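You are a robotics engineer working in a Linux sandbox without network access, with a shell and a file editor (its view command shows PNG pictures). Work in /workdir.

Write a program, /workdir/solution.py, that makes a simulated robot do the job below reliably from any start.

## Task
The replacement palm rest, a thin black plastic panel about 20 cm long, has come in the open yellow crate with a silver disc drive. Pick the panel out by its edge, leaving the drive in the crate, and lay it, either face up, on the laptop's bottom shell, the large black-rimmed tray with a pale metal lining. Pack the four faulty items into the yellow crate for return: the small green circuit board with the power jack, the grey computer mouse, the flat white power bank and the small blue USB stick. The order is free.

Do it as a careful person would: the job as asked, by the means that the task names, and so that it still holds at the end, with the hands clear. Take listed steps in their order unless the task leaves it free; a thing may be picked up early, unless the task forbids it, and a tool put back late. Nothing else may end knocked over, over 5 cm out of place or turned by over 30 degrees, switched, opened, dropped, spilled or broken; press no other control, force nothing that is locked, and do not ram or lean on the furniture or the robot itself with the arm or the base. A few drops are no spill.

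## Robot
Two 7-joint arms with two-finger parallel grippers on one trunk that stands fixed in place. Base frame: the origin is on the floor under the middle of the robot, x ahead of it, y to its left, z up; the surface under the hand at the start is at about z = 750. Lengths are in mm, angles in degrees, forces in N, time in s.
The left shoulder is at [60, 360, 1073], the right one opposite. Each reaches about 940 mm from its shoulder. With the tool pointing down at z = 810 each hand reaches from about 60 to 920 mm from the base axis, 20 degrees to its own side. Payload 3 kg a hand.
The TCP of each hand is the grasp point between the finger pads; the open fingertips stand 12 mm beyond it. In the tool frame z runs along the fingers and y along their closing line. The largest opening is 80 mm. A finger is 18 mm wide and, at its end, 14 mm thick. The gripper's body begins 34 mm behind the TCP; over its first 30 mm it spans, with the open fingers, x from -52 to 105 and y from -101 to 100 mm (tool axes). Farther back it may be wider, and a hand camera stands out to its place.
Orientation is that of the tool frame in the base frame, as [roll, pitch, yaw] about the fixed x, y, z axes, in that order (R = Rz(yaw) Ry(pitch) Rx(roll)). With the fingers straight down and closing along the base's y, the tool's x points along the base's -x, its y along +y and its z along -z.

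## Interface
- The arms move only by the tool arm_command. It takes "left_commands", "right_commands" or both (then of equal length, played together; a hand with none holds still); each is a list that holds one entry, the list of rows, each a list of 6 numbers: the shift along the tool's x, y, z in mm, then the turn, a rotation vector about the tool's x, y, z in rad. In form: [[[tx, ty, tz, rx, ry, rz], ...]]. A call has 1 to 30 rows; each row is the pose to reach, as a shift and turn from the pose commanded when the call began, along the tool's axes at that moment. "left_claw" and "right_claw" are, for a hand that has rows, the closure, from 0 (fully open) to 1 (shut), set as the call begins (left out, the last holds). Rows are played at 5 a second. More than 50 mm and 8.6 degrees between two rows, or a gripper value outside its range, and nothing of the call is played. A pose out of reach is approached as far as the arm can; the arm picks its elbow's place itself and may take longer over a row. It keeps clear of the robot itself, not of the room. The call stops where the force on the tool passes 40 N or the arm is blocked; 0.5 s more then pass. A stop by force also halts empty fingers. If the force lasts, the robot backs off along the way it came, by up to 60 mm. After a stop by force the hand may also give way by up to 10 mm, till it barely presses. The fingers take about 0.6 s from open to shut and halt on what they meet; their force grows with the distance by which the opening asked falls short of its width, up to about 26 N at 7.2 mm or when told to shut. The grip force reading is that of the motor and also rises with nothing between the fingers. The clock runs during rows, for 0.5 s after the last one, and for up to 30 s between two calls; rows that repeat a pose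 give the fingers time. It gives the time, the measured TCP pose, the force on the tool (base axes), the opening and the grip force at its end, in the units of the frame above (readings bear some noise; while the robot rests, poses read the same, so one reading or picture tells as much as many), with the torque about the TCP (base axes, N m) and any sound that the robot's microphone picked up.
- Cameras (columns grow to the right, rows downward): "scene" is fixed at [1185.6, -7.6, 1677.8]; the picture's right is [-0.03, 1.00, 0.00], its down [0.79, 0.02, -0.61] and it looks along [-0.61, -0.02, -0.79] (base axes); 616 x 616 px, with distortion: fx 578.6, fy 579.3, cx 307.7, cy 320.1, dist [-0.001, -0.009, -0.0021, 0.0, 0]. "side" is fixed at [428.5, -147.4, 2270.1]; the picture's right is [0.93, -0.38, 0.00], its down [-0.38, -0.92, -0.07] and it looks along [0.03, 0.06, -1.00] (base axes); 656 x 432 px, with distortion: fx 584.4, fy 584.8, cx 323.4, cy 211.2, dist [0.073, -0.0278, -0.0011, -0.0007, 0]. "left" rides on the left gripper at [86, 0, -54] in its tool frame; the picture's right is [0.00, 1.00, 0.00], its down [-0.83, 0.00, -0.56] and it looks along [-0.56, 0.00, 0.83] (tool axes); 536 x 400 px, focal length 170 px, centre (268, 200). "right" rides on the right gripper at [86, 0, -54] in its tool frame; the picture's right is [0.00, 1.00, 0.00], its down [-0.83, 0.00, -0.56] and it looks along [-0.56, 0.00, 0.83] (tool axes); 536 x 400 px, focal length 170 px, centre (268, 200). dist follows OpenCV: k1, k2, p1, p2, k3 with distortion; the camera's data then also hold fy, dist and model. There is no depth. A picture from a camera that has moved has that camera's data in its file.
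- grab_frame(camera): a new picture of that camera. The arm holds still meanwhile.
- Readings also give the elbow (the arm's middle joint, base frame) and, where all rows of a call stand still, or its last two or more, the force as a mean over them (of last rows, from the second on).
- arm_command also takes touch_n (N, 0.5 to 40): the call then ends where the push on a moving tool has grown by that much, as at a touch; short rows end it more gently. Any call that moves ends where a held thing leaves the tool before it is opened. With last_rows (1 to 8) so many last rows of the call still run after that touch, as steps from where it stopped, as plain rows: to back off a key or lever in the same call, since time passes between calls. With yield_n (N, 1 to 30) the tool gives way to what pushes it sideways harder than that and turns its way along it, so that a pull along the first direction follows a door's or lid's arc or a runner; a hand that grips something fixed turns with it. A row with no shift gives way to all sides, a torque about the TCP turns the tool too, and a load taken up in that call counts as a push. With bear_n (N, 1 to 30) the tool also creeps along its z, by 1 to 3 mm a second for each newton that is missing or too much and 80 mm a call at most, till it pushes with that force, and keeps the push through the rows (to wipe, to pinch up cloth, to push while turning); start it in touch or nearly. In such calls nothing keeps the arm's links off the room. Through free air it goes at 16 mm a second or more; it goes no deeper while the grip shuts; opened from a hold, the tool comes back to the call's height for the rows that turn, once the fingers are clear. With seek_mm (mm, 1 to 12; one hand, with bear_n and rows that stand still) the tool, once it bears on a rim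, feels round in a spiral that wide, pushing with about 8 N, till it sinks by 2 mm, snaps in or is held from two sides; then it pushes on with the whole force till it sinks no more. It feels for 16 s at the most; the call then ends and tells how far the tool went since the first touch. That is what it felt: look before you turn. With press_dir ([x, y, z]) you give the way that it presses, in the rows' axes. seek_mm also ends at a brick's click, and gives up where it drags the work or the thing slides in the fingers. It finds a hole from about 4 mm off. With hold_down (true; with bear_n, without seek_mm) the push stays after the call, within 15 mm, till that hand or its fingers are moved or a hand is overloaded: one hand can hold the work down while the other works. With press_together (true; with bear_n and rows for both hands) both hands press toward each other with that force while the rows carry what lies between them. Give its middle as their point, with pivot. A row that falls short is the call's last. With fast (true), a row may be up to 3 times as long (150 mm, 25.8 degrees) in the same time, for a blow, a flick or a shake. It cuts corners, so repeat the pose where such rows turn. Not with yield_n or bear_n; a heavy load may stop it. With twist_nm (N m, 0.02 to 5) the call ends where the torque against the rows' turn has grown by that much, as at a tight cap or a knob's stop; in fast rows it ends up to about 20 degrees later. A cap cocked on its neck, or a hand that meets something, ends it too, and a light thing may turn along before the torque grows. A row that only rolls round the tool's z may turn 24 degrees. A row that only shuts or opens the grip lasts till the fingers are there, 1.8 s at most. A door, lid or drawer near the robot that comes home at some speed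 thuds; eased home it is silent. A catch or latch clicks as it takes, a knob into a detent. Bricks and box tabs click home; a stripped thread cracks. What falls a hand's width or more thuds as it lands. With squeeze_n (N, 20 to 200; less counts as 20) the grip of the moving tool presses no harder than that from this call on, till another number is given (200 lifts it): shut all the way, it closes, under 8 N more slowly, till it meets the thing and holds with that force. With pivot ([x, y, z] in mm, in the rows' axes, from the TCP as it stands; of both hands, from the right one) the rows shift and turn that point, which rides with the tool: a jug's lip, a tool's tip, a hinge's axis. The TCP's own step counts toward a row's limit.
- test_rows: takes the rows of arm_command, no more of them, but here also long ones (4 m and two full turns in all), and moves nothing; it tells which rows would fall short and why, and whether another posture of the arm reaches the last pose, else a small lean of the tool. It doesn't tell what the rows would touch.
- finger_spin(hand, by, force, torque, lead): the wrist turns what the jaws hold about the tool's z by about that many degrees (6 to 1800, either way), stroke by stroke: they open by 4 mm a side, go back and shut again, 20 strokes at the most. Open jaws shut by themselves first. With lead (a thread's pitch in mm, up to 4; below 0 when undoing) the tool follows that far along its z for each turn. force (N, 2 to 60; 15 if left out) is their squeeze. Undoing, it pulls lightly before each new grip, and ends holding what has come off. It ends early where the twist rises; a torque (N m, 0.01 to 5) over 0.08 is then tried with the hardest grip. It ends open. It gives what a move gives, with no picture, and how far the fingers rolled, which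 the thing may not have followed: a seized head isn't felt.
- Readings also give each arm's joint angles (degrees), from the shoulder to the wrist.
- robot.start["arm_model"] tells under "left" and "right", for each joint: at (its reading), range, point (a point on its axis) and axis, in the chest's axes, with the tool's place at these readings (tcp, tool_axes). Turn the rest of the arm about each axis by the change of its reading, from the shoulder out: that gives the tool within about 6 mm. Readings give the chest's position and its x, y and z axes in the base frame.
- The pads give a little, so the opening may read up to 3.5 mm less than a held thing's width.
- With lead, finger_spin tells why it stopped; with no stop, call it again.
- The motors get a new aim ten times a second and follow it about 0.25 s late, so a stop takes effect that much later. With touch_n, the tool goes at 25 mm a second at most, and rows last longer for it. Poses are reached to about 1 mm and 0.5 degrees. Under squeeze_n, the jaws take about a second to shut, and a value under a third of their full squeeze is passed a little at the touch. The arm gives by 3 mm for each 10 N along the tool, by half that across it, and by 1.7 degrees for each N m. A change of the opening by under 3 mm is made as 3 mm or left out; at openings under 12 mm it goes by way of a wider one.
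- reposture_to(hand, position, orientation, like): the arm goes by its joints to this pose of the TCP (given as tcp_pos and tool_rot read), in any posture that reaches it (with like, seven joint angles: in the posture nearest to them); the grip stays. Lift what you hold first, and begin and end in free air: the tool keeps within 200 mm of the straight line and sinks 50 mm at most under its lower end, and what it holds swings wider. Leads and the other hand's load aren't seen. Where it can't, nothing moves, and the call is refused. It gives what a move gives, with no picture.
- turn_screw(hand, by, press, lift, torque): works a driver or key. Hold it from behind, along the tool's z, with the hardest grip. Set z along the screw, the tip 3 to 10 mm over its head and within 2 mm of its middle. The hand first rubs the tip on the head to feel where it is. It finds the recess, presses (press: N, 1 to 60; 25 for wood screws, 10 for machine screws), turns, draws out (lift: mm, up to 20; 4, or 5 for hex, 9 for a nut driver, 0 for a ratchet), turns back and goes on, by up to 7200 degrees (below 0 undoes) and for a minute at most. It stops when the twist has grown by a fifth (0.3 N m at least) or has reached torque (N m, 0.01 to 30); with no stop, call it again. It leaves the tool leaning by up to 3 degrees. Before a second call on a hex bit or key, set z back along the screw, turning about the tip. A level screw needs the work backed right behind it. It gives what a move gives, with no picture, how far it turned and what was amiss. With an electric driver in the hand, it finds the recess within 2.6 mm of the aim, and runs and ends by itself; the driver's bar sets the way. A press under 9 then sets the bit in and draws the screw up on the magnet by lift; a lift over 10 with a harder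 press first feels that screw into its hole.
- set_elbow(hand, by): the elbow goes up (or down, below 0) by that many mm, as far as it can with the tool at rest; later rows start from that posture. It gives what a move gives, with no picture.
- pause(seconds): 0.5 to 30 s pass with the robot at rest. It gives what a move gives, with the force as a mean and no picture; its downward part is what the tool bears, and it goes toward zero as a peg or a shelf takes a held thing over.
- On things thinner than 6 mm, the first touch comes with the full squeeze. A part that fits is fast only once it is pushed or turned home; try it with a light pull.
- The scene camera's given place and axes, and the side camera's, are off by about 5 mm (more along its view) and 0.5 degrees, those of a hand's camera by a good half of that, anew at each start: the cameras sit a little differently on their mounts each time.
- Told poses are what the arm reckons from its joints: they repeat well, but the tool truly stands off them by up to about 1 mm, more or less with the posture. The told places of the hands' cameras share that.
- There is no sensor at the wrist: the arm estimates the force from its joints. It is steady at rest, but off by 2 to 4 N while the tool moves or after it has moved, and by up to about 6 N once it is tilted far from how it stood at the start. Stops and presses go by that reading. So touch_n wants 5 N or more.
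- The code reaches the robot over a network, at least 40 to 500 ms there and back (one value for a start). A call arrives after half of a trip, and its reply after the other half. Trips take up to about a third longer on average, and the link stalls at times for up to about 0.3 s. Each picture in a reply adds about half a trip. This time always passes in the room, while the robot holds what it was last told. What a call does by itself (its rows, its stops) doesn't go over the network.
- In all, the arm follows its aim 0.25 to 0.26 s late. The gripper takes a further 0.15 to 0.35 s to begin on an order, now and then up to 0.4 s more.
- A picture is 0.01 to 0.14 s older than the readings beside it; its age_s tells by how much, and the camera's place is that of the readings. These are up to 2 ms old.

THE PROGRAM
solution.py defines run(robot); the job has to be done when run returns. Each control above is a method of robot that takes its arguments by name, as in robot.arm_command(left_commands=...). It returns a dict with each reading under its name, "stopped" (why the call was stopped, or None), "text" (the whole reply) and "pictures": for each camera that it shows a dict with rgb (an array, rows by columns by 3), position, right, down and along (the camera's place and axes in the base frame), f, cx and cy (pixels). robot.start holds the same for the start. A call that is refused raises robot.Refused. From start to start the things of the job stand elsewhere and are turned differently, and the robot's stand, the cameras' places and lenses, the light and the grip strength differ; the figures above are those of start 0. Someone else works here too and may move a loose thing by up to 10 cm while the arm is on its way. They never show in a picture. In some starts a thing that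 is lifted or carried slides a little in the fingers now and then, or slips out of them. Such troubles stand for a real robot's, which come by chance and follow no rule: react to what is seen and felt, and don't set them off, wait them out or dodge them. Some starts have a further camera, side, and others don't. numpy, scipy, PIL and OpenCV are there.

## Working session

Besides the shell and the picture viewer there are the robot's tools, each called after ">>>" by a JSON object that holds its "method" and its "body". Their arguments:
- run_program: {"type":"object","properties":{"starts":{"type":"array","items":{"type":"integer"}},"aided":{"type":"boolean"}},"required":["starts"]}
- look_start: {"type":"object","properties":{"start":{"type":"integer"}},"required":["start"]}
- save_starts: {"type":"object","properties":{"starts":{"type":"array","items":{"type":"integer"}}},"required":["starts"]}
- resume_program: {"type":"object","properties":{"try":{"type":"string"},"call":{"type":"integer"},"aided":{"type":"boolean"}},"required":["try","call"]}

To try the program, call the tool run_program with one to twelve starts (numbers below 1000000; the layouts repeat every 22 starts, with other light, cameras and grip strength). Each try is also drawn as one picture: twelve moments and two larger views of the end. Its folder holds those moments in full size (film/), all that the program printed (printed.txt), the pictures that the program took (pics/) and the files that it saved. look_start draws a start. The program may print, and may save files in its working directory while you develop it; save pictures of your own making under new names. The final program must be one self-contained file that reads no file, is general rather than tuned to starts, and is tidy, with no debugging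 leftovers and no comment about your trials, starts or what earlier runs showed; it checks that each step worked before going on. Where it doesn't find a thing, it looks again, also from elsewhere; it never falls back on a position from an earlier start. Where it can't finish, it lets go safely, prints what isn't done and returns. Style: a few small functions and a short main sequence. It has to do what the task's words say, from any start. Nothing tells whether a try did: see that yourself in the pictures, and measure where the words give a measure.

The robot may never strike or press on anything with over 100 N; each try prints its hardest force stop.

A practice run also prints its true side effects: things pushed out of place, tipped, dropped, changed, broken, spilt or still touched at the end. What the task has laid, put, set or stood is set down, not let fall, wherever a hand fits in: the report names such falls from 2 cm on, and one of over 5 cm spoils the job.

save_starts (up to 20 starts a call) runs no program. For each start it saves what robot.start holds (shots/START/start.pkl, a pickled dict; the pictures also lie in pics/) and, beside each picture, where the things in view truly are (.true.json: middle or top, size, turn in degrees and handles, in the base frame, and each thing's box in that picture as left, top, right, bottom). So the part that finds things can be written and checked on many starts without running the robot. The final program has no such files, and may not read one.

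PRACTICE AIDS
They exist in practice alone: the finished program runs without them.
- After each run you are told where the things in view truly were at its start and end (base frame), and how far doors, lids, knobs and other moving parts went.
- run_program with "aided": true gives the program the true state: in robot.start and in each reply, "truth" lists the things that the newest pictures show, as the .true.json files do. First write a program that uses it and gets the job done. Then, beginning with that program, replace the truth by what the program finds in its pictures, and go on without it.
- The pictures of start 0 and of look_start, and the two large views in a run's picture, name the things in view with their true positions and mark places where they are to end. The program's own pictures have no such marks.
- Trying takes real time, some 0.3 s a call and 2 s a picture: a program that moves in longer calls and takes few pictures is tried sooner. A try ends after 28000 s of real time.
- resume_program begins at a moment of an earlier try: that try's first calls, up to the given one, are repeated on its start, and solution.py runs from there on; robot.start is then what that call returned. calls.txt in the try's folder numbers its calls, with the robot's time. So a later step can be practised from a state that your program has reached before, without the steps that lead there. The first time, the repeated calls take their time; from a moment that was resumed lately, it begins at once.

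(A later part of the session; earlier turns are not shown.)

```bash
cd /workdir; dev/lg 030_start72 | awk '/circuit board/ && !f {f=1} f' | sed -n '1,400p' | grep -n -v -e '^$' | sed -n '60,260p' | cut -c1-200
```

```text
60: 149.6 205 #64 arm l 5 [428.4 14.8 989.8] [180. -26. 86.] w 80.2 F [0.2, -1.1, -0.3] q [ 9 12 42 118 -26 75 -30] 
61: 149.6 206 #65 find_shape ('drive', ([446.7, 28.4, 754. , -9.7]), 0.9, ([448, 28, 760], 170, 0), 'pic', 17)
62: 149.6 206 #65 find_shape ('drive', ([445.8, 28.6, 770. , -99.7]), 0.74, ([448, 28, 760], 170, 0), 'pic', 17)
63: 149.6 206 #65 find_shape ('drive', ([452. , 41.7, 790. , -99.7]), 0.58, ([448, 28, 760], 170, 0), 'pic', 17)
64: 149.6 206 #65 see_packed ('drive', True)
65: 154.3 211 #66 arm l 14 [526.6 165.6 989.3] [-180. -20. 180.] w 80.2 F [-0.3, -1.5, 0.2] q [ -4 10 25 117 3 73 20] 
66: 154.3 212 #67 find_shape ('USB stick', ([530., 166., 750., 111.]), 0.81, ([529, 174, 754], 112, 0), 'pic', 18)
67: 154.3 212 #67 find_shape ('USB stick', ([526., 176., 750., 113.]), 0.58, ([529, 174, 754], 112, 0), 'pic', 18)
68: 154.3 214 #67 best_ways (560, 17, ((26.5), 16.4, 'right'))
69: 159.4 218 #68 arm l 8 [ 527. 165.6 1240.3] [-180. -20. 180.] w 80.2 F [-1, -1.1, 0.5] q [ -4 4 24 86 6 108 22] 
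70: 162.7 220 #69 arm l 13 [ 329.3 569.5 1239.4] [-180. -0. -180.] w 80.2 F [0.4, -0.6, -0.5] q [-22 -39 -10 129 -6 90 -30] 
71: 169.0 224 #70 arm r 24 [518.6 184.2 980.8] [180. -30. -69.] w 80.2 F [1.2, -1.4, 1] q [ 70 51 -24 59 -7 89 -58] 
72: 172.0 227 #71 arm r 8 [523.4 185.7 790.7] [180. -30. -69.] w 80.2 F [-1.2, -1.9, 0] q [ 68 66 -22 59 -4 74 -54] 
73: 172.0 228 #72 find_shape ('USB stick', ([532.2, 165.8, 750. , 112. ]), 0.78, ([529, 174, 754], 112, 0), 'pic', 19)
74: 174.7 230 #73 arm r 6 [523.5 185.5 790.2] [180. -30. -69.] w 47.9 F [-0.1, -1.2, 0.5] q [ 68 66 -22 59 -4 74 -54] 
75: 176.3 231 #74 arm r 3 [523. 184.9 768. ] [-180. -30. -69.] w 47.9 F [0, -1.7, 0] q [ 68 69 -21 58 -4 74 -52] 
76: 178.7 234 #75 arm r 6 [522.9 185. 768.1] [-180. -30. -69.] w 17.1 F [0, -1.6, 0.2] q [ 68 69 -21 58 -4 74 -52] 
77: 178.7 234 #75 INHAND usb stick [ 4.4 0.4 17.7] tilt 1
78: 178.7 234 #75 pick ('right', 18, ([-20.3, -0.2, -18.1, -0.1, 30. , 0.2]))
79: 183.2 240 #76 arm r 19 [386.4 17.9 933.4] [ 180. -8. -100.] w 17.1 F [0.1, -1.3, -1.1] q [ 80 7 -30 131 0 49 -30] 
80: 183.2 241 #77 fit_crate [ 0.8 1.4 0. 0. 0. -0.3] 37.7 [ 455.2 22.1 -100. ] ([455, 24, 812], -100, 0)
81: 190.3 248 #78 truth moved usb stick [385, 11, 916] -> [387, 11, 781] 81.0 18
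82: 190.3 248 #78 arm r 19 [388.6 18.3 796.8] [-180. -8. -100.] w 17.1 F [0.4, 0, 0.8] q [ 75 26 -23 131 12 32 -38] row 19 (right hand) TOUCH
83: 191.2 250 #79 arm r 1 [387.4 18.2 795.9] [ 180. -8. -100.] w 17.1 F [1.9, -0.8, 3] q [ 75 26 -23 131 12 32 -38] 
84: 193.5 252 #80 truth moved usb stick [386, 11, 780] -> [386, 12, 771] 81.0 0
85: 193.5 252 #80 arm r 6 [386.4 18.3 794.9] [ 180. -8. -100.] w 27.0 F [0.4, -1.6, 0.9] q [ 75 26 -23 132 13 31 -38] 
86: 195.8 254 #81 arm r 8 [387.4 18.2 933.2] [ 180. -8. -100.] w 27.0 F [1.2, -0.9, -0.1] q [ 78 8 -28 131 -1 49 -30] 
87: 198.5 257 #82 arm r 6 [387.5 18.3 933.2] [ 180. -8. -100.] w 80.2 F [1.2, -0.9, 0] q [ 78 8 -28 131 -1 49 -30] 
88: 199.7 258 #83 arm r 2 [387.7 18.9 991.1] [ 180. -8. -100.] w 80.2 F [-0.5, 0.3, -4.7] q [ 77 1 -27 128 -4 58 -28] 
89: 201.1 259 #84 arm r 3 [431.9 39.9 988.7] [ 180. -26. -100.] w 80.2 F [-0.5, -2.8, -0.7] q [ 78 20 -30 105 -4 80 -31] 
90: 201.1 260 #85 find_shape ('USB stick', ([383.8, 4.7, 754. , -98.7]), 0.82, ([386, 12, 771], 81, 0), 'pic', 21)
91: 201.1 260 #85 find_shape ('USB stick', ([383. , 5.8, 754. , -98.7]), 0.5, ([386, 12, 771], 81, 0), 'pic', 21)
92: 201.1 260 #85 find_shape ('USB stick', ([385.8, 4.3, 770. , -97.7]), 0.78, ([386, 12, 771], 81, 0), 'pic', 21)
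93: 201.1 260 #85 find_shape ('USB stick', ([385.2, 6.5, 770. , -99.7]), 0.48, ([386, 12, 771], 81, 0), 'pic', 21)
94: 201.1 260 #85 find_shape ('USB stick', ([388.1, -0.2, 790. , -95.7]), 0.73, ([386, 12, 771], 81, 0), 'pic', 21)
95: 201.1 260 #85 find_shape ('USB stick', ([ 388. , 5. , 790. , -102.7]), 0.44, ([386, 12, 771], 81, 0), 'pic', 21)
96: 201.1 260 #85 see_packed ('USB stick', True)
97: 204.3 263 #86 arm r 8 [ 431.4 39.9 1240.8] [ 180. -26. -100.] w 80.2 F [-0.3, -0.8, 0.2] q [ 78 17 -32 72 -6 115 -37] 
98: 208.8 267 #87 arm r 18 [ 330.3 -569.9 1243.5] [-180. -0. -180.] w 80.2 F [0.9, -0.7, -0.4] q [ 41 -65 -40 125 -39 110 7] 
99: 212.4 270 #88 arm l 14 [379.6 183.9 988.9] [ 180. -20. -180.] w 80.2 F [-0.5, -1.6, 0.6] q [ -5 -17 30 145 16 70 14] 
100: 212.4 271 #89 find_shape ('circuit board', ([387. , 184.2, 750. , 10. ]), 0.91, ([387, 185, 757], 10, 0), 'pic', 22)
101: 212.4 276 #89 best_ways (880, 19, ((38.1), 31.8, 'right'))
102: 218.7 281 #90 arm l 8 [ 380.8 184.9 1240. ] [ 180. -20. -180.] w 80.2 F [-0.5, -1.1, -0.4] q [ -6 -25 23 114 15 108 16] 
103: 221.8 284 #91 arm l 12 [ 330.4 570.9 1240.8] [-180. -0. 180.] w 80.2 F [-1, -1, 0.4] q [-17 -40 -14 129 -9 90 -28] 
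104: 227.3 289 #92 arm r 24 [405.2 189.8 979. ] [-180. -30. -140.] w 80.2 F [0.9, -2.3, -0.2] q [ 70 47 -24 63 22 104 8] 
105: 229.7 291 #93 arm r 8 [404.8 191.2 797.7] [-180. -30. -140.] w 80.2 F [0.2, -0.9, 0] q [ 69 60 -21 66 24 87 5] 
106: 229.7 293 #94 find_shape ('circuit board', ([388. , 184.3, 750. , 10. ]), 0.9, ([387, 185, 757], 10, 0), 'pic', 23)
107: 232.2 295 #95 arm r 6 [404.8 190.7 797.5] [-180. -30. -140.] w 69.9 F [1, -2, -0.9] q [ 69 60 -21 67 24 87 5] 
108: 234.1 298 #96 arm r 4 [405.5 190.8 767.4] [-180. -30. -140.] w 69.9 F [0.9, -2.9, 0.9] q [ 69 63 -22 65 26 86 4] 
109: 236.4 301 #97 truth moved power jack board [387, 185, 757] -> [381, 174, 758] 34.0 2
110: 236.4 301 #97 arm r 6 [405.5 190.7 767.3] [-180. -30. -140.] w 40.3 F [1, -3, 1.1] q [ 69 63 -22 65 26 86 4] 
111: 236.4 301 #97 INHAND power jack board [20.9 3. 22.8] tilt 2
112: 236.4 301 #97 pick ('right', 40, ([-19.4, 3.2, -17.3, 7.9, 29.4, -29.3]))
113: 240.9 308 #98 arm r 19 [392.8 16.4 919.5] [-180. -24. -100.] w 40.3 F [-1.2, -0.1, 0] q [ 80 18 -29 120 -4 66 -28] 
114: 240.9 309 #99 fit_crate [ 2. 2. 0. 0. 0. -0.1] 19.4 [455.6 20.9 -99.8] ([455, 24, 812], -100, 0)
115: 246.7 319 #100 truth moved power jack board [385, -11, 907] -> [387, -9, 807] 73.0 40
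116: 246.7 319 #100 arm r 16 [393.5 17.4 803.5] [-180. -24. -100.] w 39.1 F [1.5, -3.1, -0.2] q [ 77 32 -25 120 3 53 -30] 
117: 246.7 319 #100 INHAND power jack board [26.2 1.9 7.8] tilt 40
118: 248.8 322 #101 truth moved power jack board [387, -9, 807] -> [403, -3, 778] 89.0 20
119: 248.8 322 #101 truth moved usb stick [386, 12, 771] -> [381, 14, 771] 83.0 0
120: 248.8 322 #101 arm r 6 [393.4 17.4 803.6] [-180. -24. -100.] w 49.0 F [1.6, -3.1, 0] q [ 77 32 -25 120 2 53 -30] 
121: 250.9 323 #102 arm r 7 [393.2 17.4 919.7] [180. -24. -99.] w 49.0 F [-0.1, -1.5, -0.4] q [ 80 18 -29 119 -3 66 -28] 
122: 253.2 324 #103 arm r 6 [393.2 17.6 919.9] [180. -24. -99.] w 80.2 F [0, -1, -0.5] q [ 80 18 -29 119 -3 66 -28] 
123: 254.6 325 #104 arm r 3 [393.4 18.1 990.2] [180. -24. -99.] w 80.2 F [0.1, -0.8, -1.5] q [ 80 11 -29 116 -6 75 -27] 
124: 255.7 327 #105 arm r 2 [430.8 40.7 989.4] [180. -26. -99.] w 80.2 F [0.4, -2.1, -0.1] q [ 80 21 -31 105 -4 80 -32] 
125: 255.7 327 #106 find_shape ('circuit board', ([403.9, -3.6, 754. , -89.7]), 0.05, ([403, -3, 778], 89, 20), 'pic', 25)
126: 255.7 327 #106 find_shape ('circuit board', ([404.5, -4. , 770. , -89.7]), 0.04, ([403, -3, 778], 89, 20), 'pic', 25)
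127: 255.7 328 #106 find_shape ('circuit board', ([408.5, -6.6, 790. , -89.7]), 0.03, ([403, -3, 778], 89, 20), 'pic', 25)
128: 255.7 328 #106 see_packed ('circuit board', False)
129: 255.7 328 #106 PRINT Setback: the circuit board is not seen in the crate
130: 257.8 329 #107 arm r 3 [ 430.8 39. 1075. ] [-180. -26. -99.] w 80.2 F [-0.5, -1.1, -1.4] q [ 79 15 -31 98 -6 90 -32] 
131: 261.3 331 #108 arm r 14 [ 400.3 33.1 1075. ] [-180. -10. 170.] w 80.2 F [1.4, 0, -1.8] q [ 79 -2 -32 119 8 69 54] 
132: 262.5 333 #110 arm r 1 [ 400. 32.9 1080.4] [-180. -10. 170.] w 80.2 F [2.8, -1.6, -1.6] q [ 79 -2 -32 118 8 69 54] 
133: 265.0 336 #111 arm r 9 [ 454.7 24.3 1081.5] [ 180. -24. -130.] w 80.2 F [-0.7, -2.1, 0] q [ 76 18 -36 94 6 94 -12] 
134: 267.8 339 #113 arm r 8 [ 462.4 -80.4 1078.4] [-180. -0. -85.] w 80.2 F [1.7, -1.4, -0.3] q [ 76 -13 -39 129 -10 62 -53] 
135: 267.8 340 #114 find_crate (([455.2, 22.5, 750. , 0. , 0. , -99.7]), (39.0), ([455, 24, 812], -100, 0))
136: 270.6 342 #115 arm r 5 [ 463.4 -80.4 1240.5] [-180. -0. -85.] w 80.2 F [1.7, -0.7, 0] q [ 77 -16 -36 107 -10 86 -52] 
137: 274.5 344 #116 arm r 15 [ 328.5 -570.2 1240.3] [180. -0. 180.] w 80.2 F [0.2, -1.4, -0.6] q [ 27 -56 -37 127 -31 101 -2] 
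138: 279.5 348 #117 arm l 18 [451.6 24.6 986.5] [ 180. -20. -180.] w 80.2 F [-0.7, -1.2, 0.3] q [ 6 11 32 118 7 69 35] 
139: 279.5 349 #118 find_shape ('circuit board', ([402.2, -47.4, 750. , 83. ]), 0.04, ([403, -3, 778], 89, 20), 'pic', 29)
140: 281.8 350 #119 arm l 1 [451.5 23.7 989.8] [ 180. -20. -180.] w 80.2 F [-0.3, -0.9, -0.2] q [ 6 10 32 118 7 70 35] 
141: 283.3 351 #120 arm l 4 [414.5 150.4 990.6] [-180. -20. -180.] w 80.2 F [-0.1, -1.9, -0.5] q [ 0 -8 26 137 13 69 19] 
142: 283.3 352 #121 find_shape ('circuit board', ([404.3, -40.3, 750. , 136. ]), 0.05, ([403, -3, 778], 89, 20), 'pic', 30)
143: 286.4 354 #122 arm l 8 [ 414.3 149.3 1240.2] [-180. -20. -180.] w 80.2 F [0, -0.3, 0.5] q [ -3 -16 24 107 14 106 21] 
144: 289.7 356 #123 arm l 13 [ 330.1 570.7 1238.9] [-180. 0. 180.] w 80.2 F [-0.3, -1.2, 0.5] q [-16 -40 -15 129 -10 90 -28] 
145: 293.4 358 #124 arm r 15 [ 413.3 -149.6 989.8] [-180. -20. -180.] w 80.2 F [2.9, -0.8, 0.4] q [ 52 -8 -25 137 6 68 25] 
146: 293.4 359 #125 find_shape ('circuit board', ([ 414., -346., 750., 85.]), 0, ([403, -3, 778], 89, 20), 'pic', 31)
147: 296.3 361 #126 arm r 8 [ 414.9 -150.8 1240.3] [ 180. -20. -180.] w 80.2 F [1.3, -0.9, -1] q [ 55 -16 -25 108 4 104 32] 
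148: 299.7 364 #127 arm r 13 [ 329.3 -570.1 1240.9] [180. -0. 180.] w 80.2 F [1.3, -0.8, -0.1] q [ 36 -62 -40 126 -36 106 3] 
149: 304.1 366 #128 arm l 18 [675. 151.1 987.4] [ 180. -20. -180.] w 80.2 F [-0.3, -1.8, -0.1] q [ 8 36 12 78 -1 86 20] 
150: 304.1 367 #129 find_shape ('circuit board', ([472., -58., 750., -5.]), 0, ([403, -3, 778], 89, 20), 'pic', 32)
151: 307.0 369 #130 arm l 8 [ 605.8 172.3 1240.6] [ 180. -20. -180.] w 80.2 F [0.3, -1, -0.1] q [ 7 21 13 63 2 115 21] 
152: 310.5 371 #131 arm l 14 [ 329.8 570.4 1239.5] [-180. -0. 180.] w 80.2 F [-1.5, -0.6, 0.6] q [-14 -40 -16 129 -10 90 -27] 
153: 314.9 375 #132 arm r 18 [ 674.3 -149.6 988.9] [-180. -20. 180.] w 80.2 F [-0.5, -2.6, -0.7] q [ 49 44 -47 77 32 92 1] 
154: 314.9 376 #133 find_shape ('circuit board', ([ 472., -358., 750., -5.]), 0, ([403, -3, 778], 89, 20), 'pic', 33)
155: 317.9 379 #134 arm r 8 [ 604.1 -174.7 1240.7] [-180. -20. 180.] w 80.2 F [2, -1.7, -0.7] q [ 52 27 -53 63 24 118 7] 
156: 321.4 383 #135 arm r 14 [ 329.2 -570. 1240.5] [ 180. -0. -180.] w 80.2 F [1.9, 1.3, 0] q [ 40 -65 -40 126 -38 109 7] 
157: 323.9 385 #136 arm l 9 [415.4 449.3 990.7] [-180. -20. 180.] w 80.2 F [-0.3, -0.7, 0.1] q [ -7 -14 -5 144 -5 70 -9] 
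158: 323.9 386 #137 find_shape ('circuit board', ([212., 242., 750., -5.]), 0, ([403, -3, 778], 89, 20), 'pic', 34)
159: 326.9 389 #138 arm l 8 [ 414.3 449. 1240.2] [-180. -20. 180.] w 80.2 F [-1.4, -0.6, 0.2] q [ -7 -21 -4 113 -5 107 -11] 
160: 328.6 390 #139 arm l 5 [ 330.3 570. 1240. ] [-180. -0. -180.] w 80.2 F [-1, -1.5, -0.3] q [-12 -41 -17 129 -11 90 -26] 
161: 331.1 393 #140 arm r 9 [ 413.7 -449.9 990.2] [-180. -20. 180.] w 80.2 F [1.8, -0.9, -0.1] q [ 64 -44 -71 141 -38 84 21] 
162: 331.1 394 #141 find_shape ('circuit board', ([ 212., -658., 750., -5.]), 0, ([403, -3, 778], 89, 20), 'pic', 35)
163: 334.0 397 #142 arm r 8 [ 414.1 -450.1 1239.9] [ 180. -20. -180.] w 80.2 F [0, -0.7, -2.4] q [ 62 -42 -50 111 -25 116 18] 
164: 335.7 399 #143 arm r 5 [ 330.4 -569.1 1240.8] [-180. -0. -180.] w 80.2 F [0.4, -1.6, 0.2] q [ 46 -69 -40 125 -41 112 10] 
165: 339.0 402 #144 arm l 13 [674.8 450.9 989.4] [ 180. -20. -180.] w 80.2 F [-0.2, -1, 0.6] q [-2 30 -7 87 0 84 -8] 
166: 339.0 403 #145 find_shape ('circuit board', ([698., 595., 750., -1.]), 0.04, ([403, -3, 778], 89, 20), 'pic', 36)
167: 341.9 406 #146 arm l 8 [ 630.1 446.9 1240.1] [-180. -20. -180.] w 80.2 F [0.9, 0.1, -0.2] q [ -2 21 -7 62 -1 116 -10] 
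168: 344.8 409 #147 arm l 10 [ 330.3 570.6 1241.3] [180. -0. 180.] w 80.2 F [-0.4, -1.6, 0] q [-12 -41 -17 129 -12 91 -26] 
169: 348.6 412 #148 rep r 0 [ 674.4 -450. 1119.8] [ 180. -20. -180.] w 80.2 F [-0.4, -1, 0.7] q [ -4 27 -4 71 -1 102 -9] like [-6. 29. -2. 87. -2. 84. -7.] 
170: 350.1 414 #149 arm r 4 [ 675. -450. 991.] [-180. -20. 180.] w 80.2 F [0.5, -1.4, -0.5] q [-4 29 -4 86 -1 84 -8] 
171: 350.1 414 #150 find_shape ('circuit board', ([ 672.7, -546.7, 750. , 170. ]), 0, ([403, -3, 778], 89, 20), 'pic', 37)
172: 354.6 419 #151 arm r 16 [443.3 26.1 990.7] [-180. -26. 180.] w 80.2 F [2.3, -3.1, 0] q [ 24 16 17 108 13 76 36] 
173: 354.6 420 #152 find_shape ('circuit board', ([405.7, -5.6, 754. , -89.7]), 0.51, ([403, -3, 778], 89, 20), 'pic', 38)
174: 354.6 420 #152 find_shape ('circuit board', ([404.7, -4.6, 770. , -89.7]), 0.48, ([403, -3, 778], 89, 20), 'pic', 38)
175: 354.6 420 #152 find_shape ('circuit board', ([406.1, -2.6, 790. , -89.7]), 0.39, ([403, -3, 778], 89, 20), 'pic', 38)
176: 354.6 420 #152 see_packed ('circuit board', True)
177: 357.6 423 #153 arm r 8 [ 443.5 24.9 1240.4] [180. -26. 180.] w 80.2 F [0.1, -1.5, -2.5] q [ 24 12 17 78 14 110 44] 
178: 361.9 427 #154 arm r 18 [ 332.1 -569.6 1240.1] [ 180. -0. -180.] w 80.2 F [1.4, -0.1, -1.3] q [ 1 -44 -26 128 -17 93 -19] 
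179: 364.6 429 #155 arm l 10 [525.4 527.3 989.8] [-180. -20. -180.] w 80.2 F [-0.7, -1.8, -0.8] q [ -5 8 -13 119 -5 73 -16] 
180: 364.6 430 #156 find_shape ('power bank', ([541. , 528.2, 750. , 99. ]), 0.98, ([541, 528, 758], -171, 0), 'pic', 39)
181: 364.6 432 #156 best_ways (180, 22, ((35.7), 25, 'left'))
182: 369.9 435 #157 arm l 12 [536.4 551.8 980.8] [180. -30. 98.] w 80.2 F [-0.9, -1.2, -0.9] q [ -4 1 -11 134 -40 50 -68] 
183: 372.2 437 #158 arm l 8 [538. 552.5 798.7] [180. -30. 99.] w 80.2 F [-0.1, -1.3, -0.3] q [ -4 26 -13 131 -53 31 -49] 
184: 372.2 438 #159 find_shape ('power bank', ([539.8, 529. , 750. , 99. ]), 0.53, ([541, 528, 758], -171, 0), 'pic', 40)
185: 374.8 439 #160 arm l 4 [537.1 551.5 771.3] [180. -30. 99.] w 80.2 F [0.3, -0.7, -0.7] q [ -4 30 -14 130 -55 28 -46] row 4 (left hand) TOUCH
186: 376.0 441 #161 arm l 1 [537.3 551.4 771.3] [180. -30. 99.] w 80.2 F [0.1, -0.6, -0.3] q [ -4 30 -14 130 -55 28 -46] row 1 (left hand) TOUCH
187: 376.0 441 #161 PRINT Setback: the fingers came down on something beside the power bank
188: 378.3 444 #162 arm l 8 [538.6 544.2 919.8] [-180. -30. 99.] w 80.2 F [0.5, -0.4, -0.9] q [ -4 8 -10 134 -44 44 -62] 
189: 380.1 446 #163 arm l 5 [ 539.2 544. 1074.1] [-180. -30. 99.] w 80.2 F [0.2, -0.1, 0.2] q [ -3 -6 -9 128 -36 62 -75] 
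190: 383.9 448 #164 arm l 16 [ 401. 12. 1074.7] [ 180. -10. -170.] w 80.2 F [0, -0.4, -0.4] q [ 17 -8 24 125 12 69 46] 
191: 385.3 449 #166 arm l 1 [ 401.2 13.3 1080.7] [-180. -10. -170.] w 80.2 F [0.1, -1.4, -0.9] q [ 17 -8 24 125 12 70 46] 
192: 387.8 451 #167 arm l 9 [ 456.1 21.3 1081.4] [-180. -24. 130.] w 80.2 F [0, -0.8, -1] q [ 19 11 25 102 -7 92 -5] 
193: 390.5 456 #169 arm l 8 [ 463.5 126.6 1079. ] [180. -0. 85.] w 80.2 F [0.1, -1.1, 0.6] q [ 14 -15 16 133 4 61 -68] 
194: 390.5 457 #170 find_crate (([453.8, 23.1, 750. , 0. , 0. , -99.7]), (40.2), ([455, 24, 812], -100, 0))
195: 394.9 459 #171 arm l 14 [525.4 528.4 989.7] [-180. -20. -180.] w 80.2 F [-1.1, -1.2, 0.3] q [-13 7 -4 119 -6 73 -15] 
196: 394.9 460 #172 find_shape ('power bank', ([541. , 528.2, 750. , 99. ]), 0.98, ([541, 528, 758], -171, 0), 'pic', 44)
197: 394.9 461 #172 best_ways (180, 15, ((35.2), 25.4, 'left'))
198: 399.5 466 #173 arm l 12 [538.3 544.2 980.1] [180. -30. 99.] w 80.2 F [-0.6, -0.5, 0] q [-12 1 -2 133 -40 50 -67] 
199: 401.8 468 #174 arm l 8 [538.1 545. 797.6] [180. -30. 99.] w 80.2 F [-1, -1.7, -0.4] q [-10 25 -6 131 -56 33 -46] 
200: 401.8 469 #175 find_shape ('power bank', ([539.8, 529. , 750. , 99. ]), 0.6, ([541, 528, 758], -171, 0), 'pic', 45)
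201: 404.5 471 #176 arm l 4 [539.2 544.3 770.9] [179. -30. 99.] w 80.2 F [-0.1, -0.6, 0.6] q [-10 29 -7 129 -59 31 -43] row 4 (left hand) TOUCH
202: 405.7 472 #177 arm l 1 [539. 544.4 771.2] [180. -30. 99.] w 80.2 F [-0.1, -1, -0.1] q [-10 29 -7 129 -59 31 -43] row 1 (left hand) TOUCH
203: 405.7 472 #177 PRINT Setback: the fingers came down on something beside the power bank
204: 408.0 474 #178 arm l 8 [540.6 537.2 919.8] [-180. -30. 99.] w 80.2 F [-0.7, 0.1, -0.1] q [-11 8 -3 134 -44 45 -60] 
205: 409.8 476 #179 arm l 5 [ 540.7 537.4 1074.8] [-180. -30. 99.] w 80.2 F [0.2, -0.7, 0] q [-10 -6 -2 128 -35 62 -75] 
206: 413.6 478 #180 arm l 16 [ 400.5 12.5 1074.9] [ 180. -10. -170.] w 80.2 F [0.6, -0.9, -1.4] q [ 11 -8 30 125 13 69 46] 
207: 415.0 480 #182 arm l 1 [ 401.6 13. 1081.5] [-180. -10. -170.] w 80.2 F [-0.6, -0.9, -1.5] q [ 11 -9 30 124 13 70 46] 
208: 417.5 481 #183 arm l 9 [ 454.5 23.3 1081.3] [-180. -24. 130.] w 80.2 F [-0.4, -1, 0.1] q [ 13 11 31 102 -8 92 -4] 
209: 420.2 485 #185 arm l 8 [ 462. 126.6 1079. ] [180. -0. 85.] w 80.2 F [-1, -1.1, -0.3] q [ 9 -16 20 133 6 61 -70] 
210: 420.2 486 #186 find_crate (([453.6, 23.2, 750. , 0. , 0. , -99.7]), (40.6), ([455, 24, 812], -100, 0))
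211: 424.6 490 #187 arm l 14 [522.7 529.5 991.1] [-180. -20. -179.] w 80.2 F [-1.3, -1.7, -0.5] q [-21 7 3 120 -6 73 -14] 
212: 424.6 490 #188 find_shape ('power bank', ([541. , 528.2, 750. , 99. ]), 0.98, ([541, 528, 758], -171, 0), 'pic', 49)
213: 424.6 491 #188 best_ways (180, 15, ((35.3), 25.4, 'left'))
214: 429.3 496 #189 arm l 12 [539.1 543.2 979.2] [-180. -30. 99.] w 80.2 F [0.2, -0.9, 0.7] q [-18 2 5 133 -40 51 -67] 
215: 431.6 499 #190 arm l 8 [539. 544.7 798.6] [180. -30. 99.] w 80.2 F [-0.1, -0.5, 0.4] q [-19 25 3 130 -60 36 -44] 
216: 431.6 499 #191 find_shape ('power bank', ([539.8, 529. , 750. , 99. ]), 0.61, ([541, 528, 758], -171, 0), 'pic', 50)
217: 434.2 503 #192 arm l 4 [538.2 544.3 771.3] [180. -30. 99.] w 80.2 F [0.1, -0.8, -0.2] q [-18 29 2 129 -63 34 -41] row 4 (left hand) TOUCH
218: 435.4 504 #193 arm l 1 [538.4 544.5 770.9] [180. -30. 99.] w 80.2 F [0.2, -0.2, 0.3] q [-19 29 2 129 -63 34 -41] row 1 (left hand) TOUCH
219: 435.4 504 #193 PRINT Setback: the fingers came down on something beside the power bank
220: 437.7 507 #194 arm l 8 [540.5 537.1 919.1] [180. -30. 99.] w 80.2 F [0.5, -0.9, -0.3] q [-20 8 7 134 -46 45 -60] 
221: 439.5 508 #195 arm l 5 [ 540.9 536. 1075.2] [180. -30. 99.] w 80.2 F [-0.5, -1, -0.4] q [-19 -6 7 128 -33 61 -76] 
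222: 443.4 511 #196 arm l 16 [ 401. 13.9 1073.1] [ 180. -10. -170.] w 80.2 F [-0.5, -0.6, 0.3] q [ 0 -9 41 125 14 70 45] 
223: 444.7 513 #198 arm l 1 [ 401.1 13.8 1081.4] [ 180. -10. -170.] w 80.2 F [-1.6, -0.4, -0.9] q [ 0 -10 41 124 15 71 44] 
224: 447.3 515 #199 arm l 9 [ 454.8 22.4 1080.9] [180. -24. 130.] w 80.2 F [-0.1, -1.5, -1.1] q [ 3 13 42 102 -10 93 -2] 
225: 450.0 518 #201 arm l 8 [ 462.4 127.2 1078.5] [180. 0. 85.] w 80.2 F [-0.9, -0.8, -0.7] q [ -4 -17 32 133 10 62 -73] 
226: 450.0 519 #202 find_crate (([453.8, 22.8, 750. , 0. , 0. , -99.7]), (39.3), ([455, 24, 812], -100, 0))
227: 454.4 522 #203 arm l 14 [524.5 529.5 991.6] [ 180. -20. -180.] w 80.2 F [-1.1, -1.5, -0.2] q [-30 7 12 119 -8 73 -13] 
228: 454.4 522 #204 find_shape ('power bank', ([541. , 528.2, 750. , 99. ]), 0.98, ([541, 528, 758], -171, 0), 'pic', 54)
229: 454.4 524 #204 best_ways (180, 22, ((35.9), 25.4, 'left'))
230: 459.5 527 #205 arm l 12 [538.2 544. 980.2] [180. -30. 99.] w 80.2 F [-0.5, -0.6, 0.1] q [-27 1 14 133 -41 50 -66] 
231: 461.8 529 #206 arm l 8 [537.7 544.2 798.1] [-180. -30. 99.] w 80.2 F [0.6, -0.5, -0.1] q [-28 26 12 130 -64 39 -42] 
232: 461.8 529 #207 find_shape ('power bank', ([539.8, 529. , 750. , 99. ]), 0.61, ([541, 528, 758], -171, 0), 'pic', 55)
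233: 464.4 533 #208 arm l 4 [538.5 544.1 771.6] [180. -30. 99.] w 80.2 F [-0.3, -1.1, -0.1] q [-27 30 11 128 -67 38 -39] row 4 (left hand) TOUCH
234: 465.6 535 #209 arm l 1 [538.4 544. 770.5] [180. -30. 99.] w 80.2 F [-1.3, -1, 0.5] q [-27 30 10 128 -68 38 -39] row 1 (left hand) TOUCH
235: 465.6 535 #209 PRINT Setback: the fingers came down on something beside the power bank
236: 467.9 538 #210 arm l 8 [540.4 536.1 919.4] [-180. -30. 99.] w 80.2 F [0.6, 0.1, -1.4] q [-29 9 16 134 -47 47 -59] 
237: 469.6 540 #211 arm l 5 [ 540.9 536. 1075. ] [-180. -30. 99.] w 80.2 F [0, -0.6, -0.4] q [-28 -7 16 128 -32 61 -76] 
238: 473.6 544 #212 arm l 16 [ 398.1 12.9 1073.4] [ 180. -10. -170.] w 80.2 F [-1.3, -1, 0.1] q [-13 -12 53 125 18 70 42] 
239: 474.9 546 #214 arm l 1 [ 398.2 13.2 1080.9] [ 180. -10. -170.] w 80.2 F [-0.4, -1.7, -0.1] q [-12 -13 52 125 18 71 41] 
240: 477.4 549 #215 arm l 9 [ 455.1 22.4 1081.3] [-180. -24. 130.] w 80.2 F [-0.7, -1.3, 0.5] q [ -7 16 54 101 -13 94 1] 
241: 480.3 553 #217 arm l 8 [ 462.1 127.6 1078.2] [180. -0. 85.] w 80.2 F [-0.7, -0.3, 0.6] q [-14 -20 41 133 14 62 -76] 
242: 480.3 554 #218 find_crate (([453.6, 23. , 750. , 0. , 0. , -99.7]), (39.6), ([455, 24, 812], -100, 0))
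243: 484.6 560 #219 arm l 14 [525. 527.6 989. ] [-180. -20. 180.] w 80.2 F [0, -1.4, 0.4] q [-43 8 26 119 -9 73 -12] 
244: 484.6 561 #220 find_shape ('power bank', ([541. , 528.2, 750. , 99. ]), 0.98, ([541, 528, 758], -171, 0), 'pic', 59)
245: 484.6 563 #220 best_ways (180, 22, ((40.3), 28.2, 'left'))
246: 489.9 567 #221 arm l 13 [540. 537.7 980. ] [180. 12. 99.] w 80.2 F [-1.8, -0.1, 0.2] q [ -48 2 24 130 14 52 -114] 
247: 492.3 570 #222 arm l 8 [538.2 538. 797. ] [180. 12. 99.] w 80.2 F [-1.6, -0.3, 0.2] q [ -48 27 24 132 2 26 -109] 
248: 492.3 571 #223 find_shape ('power bank', ([540.2, 527. , 750. , 98. ]), 0.76, ([541, 528, 758], -171, 0), 'pic', 60)
249: 494.7 573 #224 arm l 4 [540. 538.6 765.8] [180. 12. 99.] w 80.2 F [-1.6, -1.1, 0.2] q [ -46 32 22 131 0 23 -108] 
250: 497.0 575 #225 arm l 6 [540. 538.7 765.7] [180. 12. 99.] w 68.0 F [-0.9, -1.1, 0.2] q [ -46 32 22 131 0 23 -108] 
251: 497.0 575 #225 INHAND power bank [-9.1 0.3 9.8] tilt 0
252: 497.0 575 #225 pick ('left', 68, ([-10.6, -0.7, -15.7, 18.5, -0.2, 179. ]))
253: 500.9 580 #226 truth moved power bank [542, 528, 758] -> [497, 275, 850] 179.0 17
254: 500.9 580 #226 arm l 16 [497.1 282.7 860.6] [179. -5. 90.] w 68.0 F [-0.6, -0.3, -1.9] q [-16 7 26 148 -18 26 -65] 
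255: 504.6 584 #227 arm l 15 [455.2 26.1 954.4] [-180. -22. 80.] w 68.0 F [-0.7, -0.7, -1.2] q [ 6 14 41 121 -29 66 -36] 
256: 509.2 590 #228 truth moved power bank [454, 22, 942] -> [455, 22, 844] 170.0 34
257: 509.2 590 #228 arm l 13 [455.9 26.1 856.6] [180. -22. 80.] w 68.0 F [-1.1, -0.1, -1.9] q [ 8 26 38 122 -41 58 -26] 
258: 512.5 594 #229 truth moved power bank [455, 22, 844] -> [455, 22, 791] 170.0 12
259: 512.5 594 #229 truth moved power jack board [403, -3, 778] -> [396, 1, 774] 72.0 0
260: 512.5 594 #229 truth moved usb stick [381, 14, 771] -> [367, 16, 763] 77.0 91
```

View /workdir/runs/030_start72/film.png

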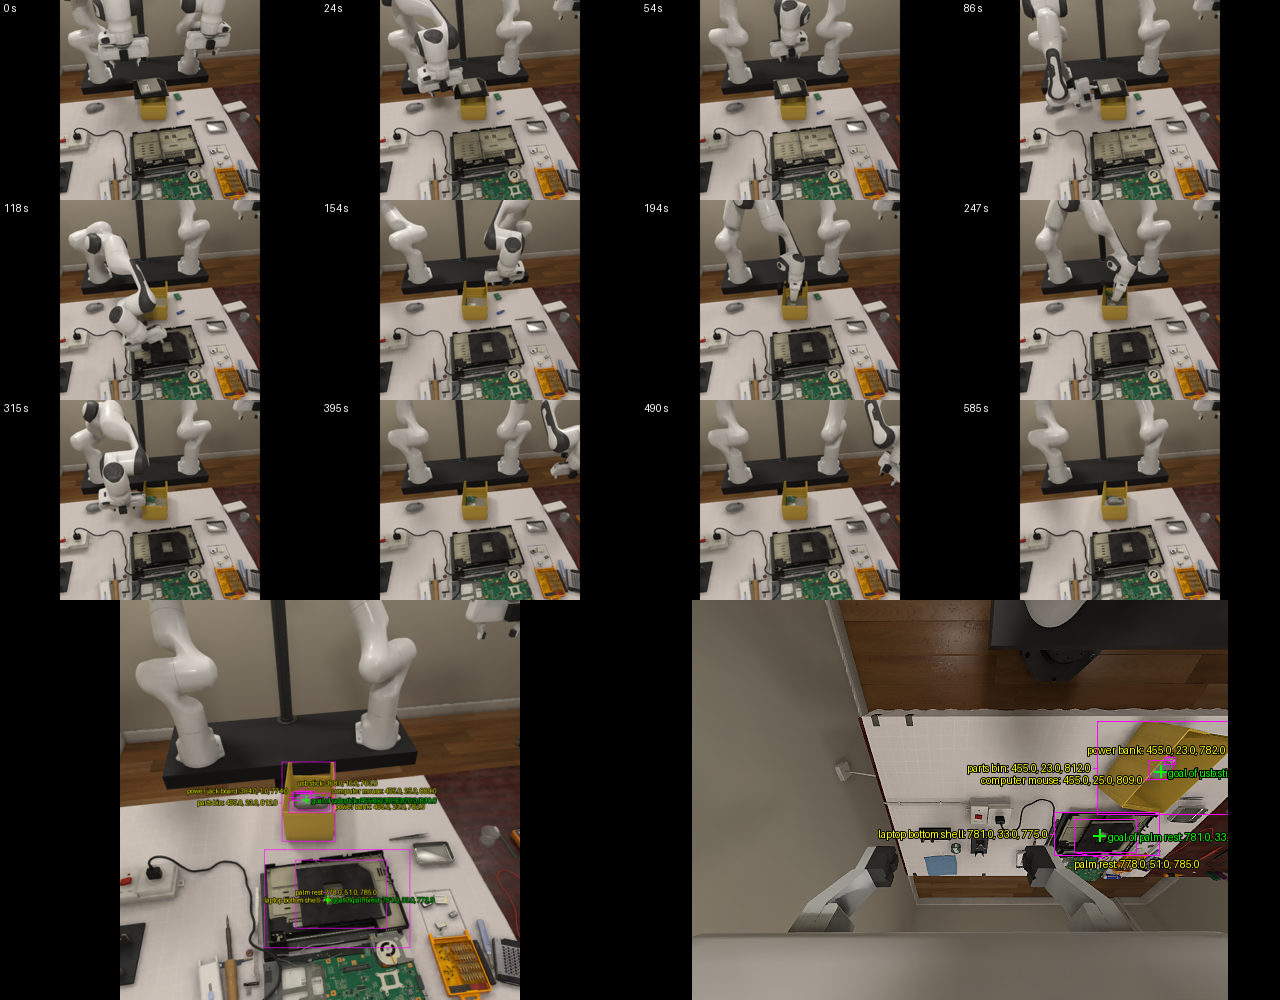

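```bash
cd /workdir; ls runs/030_start72/pics | sed -n '76,84p'; grep -n -A3 'power bank' runs/030_start72/calls.txt | head -5; sed -n '158,162p' runs/030_start72/calls.txt | cut -c1-600; cat dev/mont.py
```

```text
169_left.png
173_right.json
173_right.png
178_left.json
178_left.png
183_right.json
183_right.png
186_right.json
186_right.png
158 372.2 s arm_command
159 372.4 s grab_frame
160 374.8 s arm_command
161 376.0 s arm_command
162 378.3 s arm_command
import sys,cv2,numpy as np,glob
# usage: mont.py out cols scale files...
out,cols,sc=sys.argv[1],int(sys.argv[2]),float(sys.argv[3])
ims=[]
for f in sys.argv[4:]:
    im=cv2.imread(f); im=cv2.resize(im,None,fx=sc,fy=sc,interpolation=cv2.INTER_CUBIC if sc>1 else cv2.INTER_AREA)
    cv2.putText(im,f.split('/')[-1][:-4],(4,14),0,0.5,(0,0,255),1); ims.append(im)
H=max(i.shape[0] for i in ims);W=max(i.shape[1] for i in ims)
ims=[cv2.copyMakeBorder(i,0,H-i.shape[0],0,W-i.shape[1],0) for i in ims]
while len(ims)%cols: ims.append(ims[0]*0)
cv2.imwrite('/workdir/v/'+out+'.png',np.vstack([np.hstack(ims[i:i+cols]) for i in range(0,len(ims),cols)]))
```

```bash
cd /workdir; ls runs/030_start72/pics | grep png | tr '\n' ' '; python dev/mont.py a 2 1.4 runs/030_start72/pics/15[69]_left.png runs/030_start72/pics/223_left.png runs/030_start72/pics/106_right.png
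```

```text
000_left.png 000_right.png 000_scene.png 000_side.png 005_left.png 007_left.png 011_left.png 016_right.png 019_right.png 022_right.png 025_right.png 028_right.png 031_right.png 036_left.png 040_left.png 043_left.png 073_left.png 076_left.png 080_left.png 082_left.png 084_left.png 087_left.png 094_right.png 100_right.png 109_right.png 114_left.png 120_right.png 126_right.png 134_right.png 138_right.png 141_right.png 143_right.png 148_left.png 151_left.png 155_right.png 160_left.png 165_right.png 169_left.png 173_right.png 178_left.png 183_right.png 186_right.png 190_left.png 193_left.png 200_left.png 203_left.png 205_left.png 208_left.png 211_left.png 217_left.png 221_left.png 223_left.png 225_left.png 228_left.png 235_left.png 238_left.png 240_left.png 242_left.png 245_left.png 252_left.png 255_left.png 257_left.png 259_left.png 263_left.png 276_left.png 280_right.png 287_left.png 291_left.png 300_left.png [ WARN:0@0.010] global loadsave.cpp:275 findDecoder imread_('runs/030_start72/pics/15[69]_left.png'): can't open/read file: check file path/integrity
Traceback (most recent call last):
  File "/workdir/dev/mont.py", line 6, in <module>
    im=cv2.imread(f); im=cv2.resize(im,None,fx=sc,fy=sc,interpolation=cv2.INTER_CUBIC if sc>1 else cv2.INTER_AREA)
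                         ~~~~~~~~~~^^^^^^^^^^^^^^^^^^^^^^^^^^^^^^^^^^^^^^^^^^^^^^^^^^^^^^^^^^^^^^^^^^^^^^^^^^^^^^^
cv2.error: OpenCV(4.12.0) /io/opencv/modules/imgproc/src/resize.cpp:4208: error: (-215:Assertion failed) !ssize.empty() in function 'resize'
```

View /workdir/v/a.png

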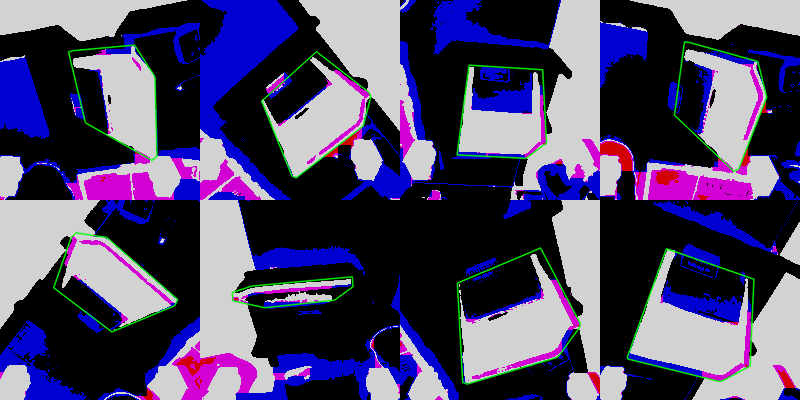

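```bash
cd /workdir; python dev/mont.py a 2 1.3 runs/030_start72/pics/{190_left,193_left,263_left,126_right}.png
```

```text
(no output)
```

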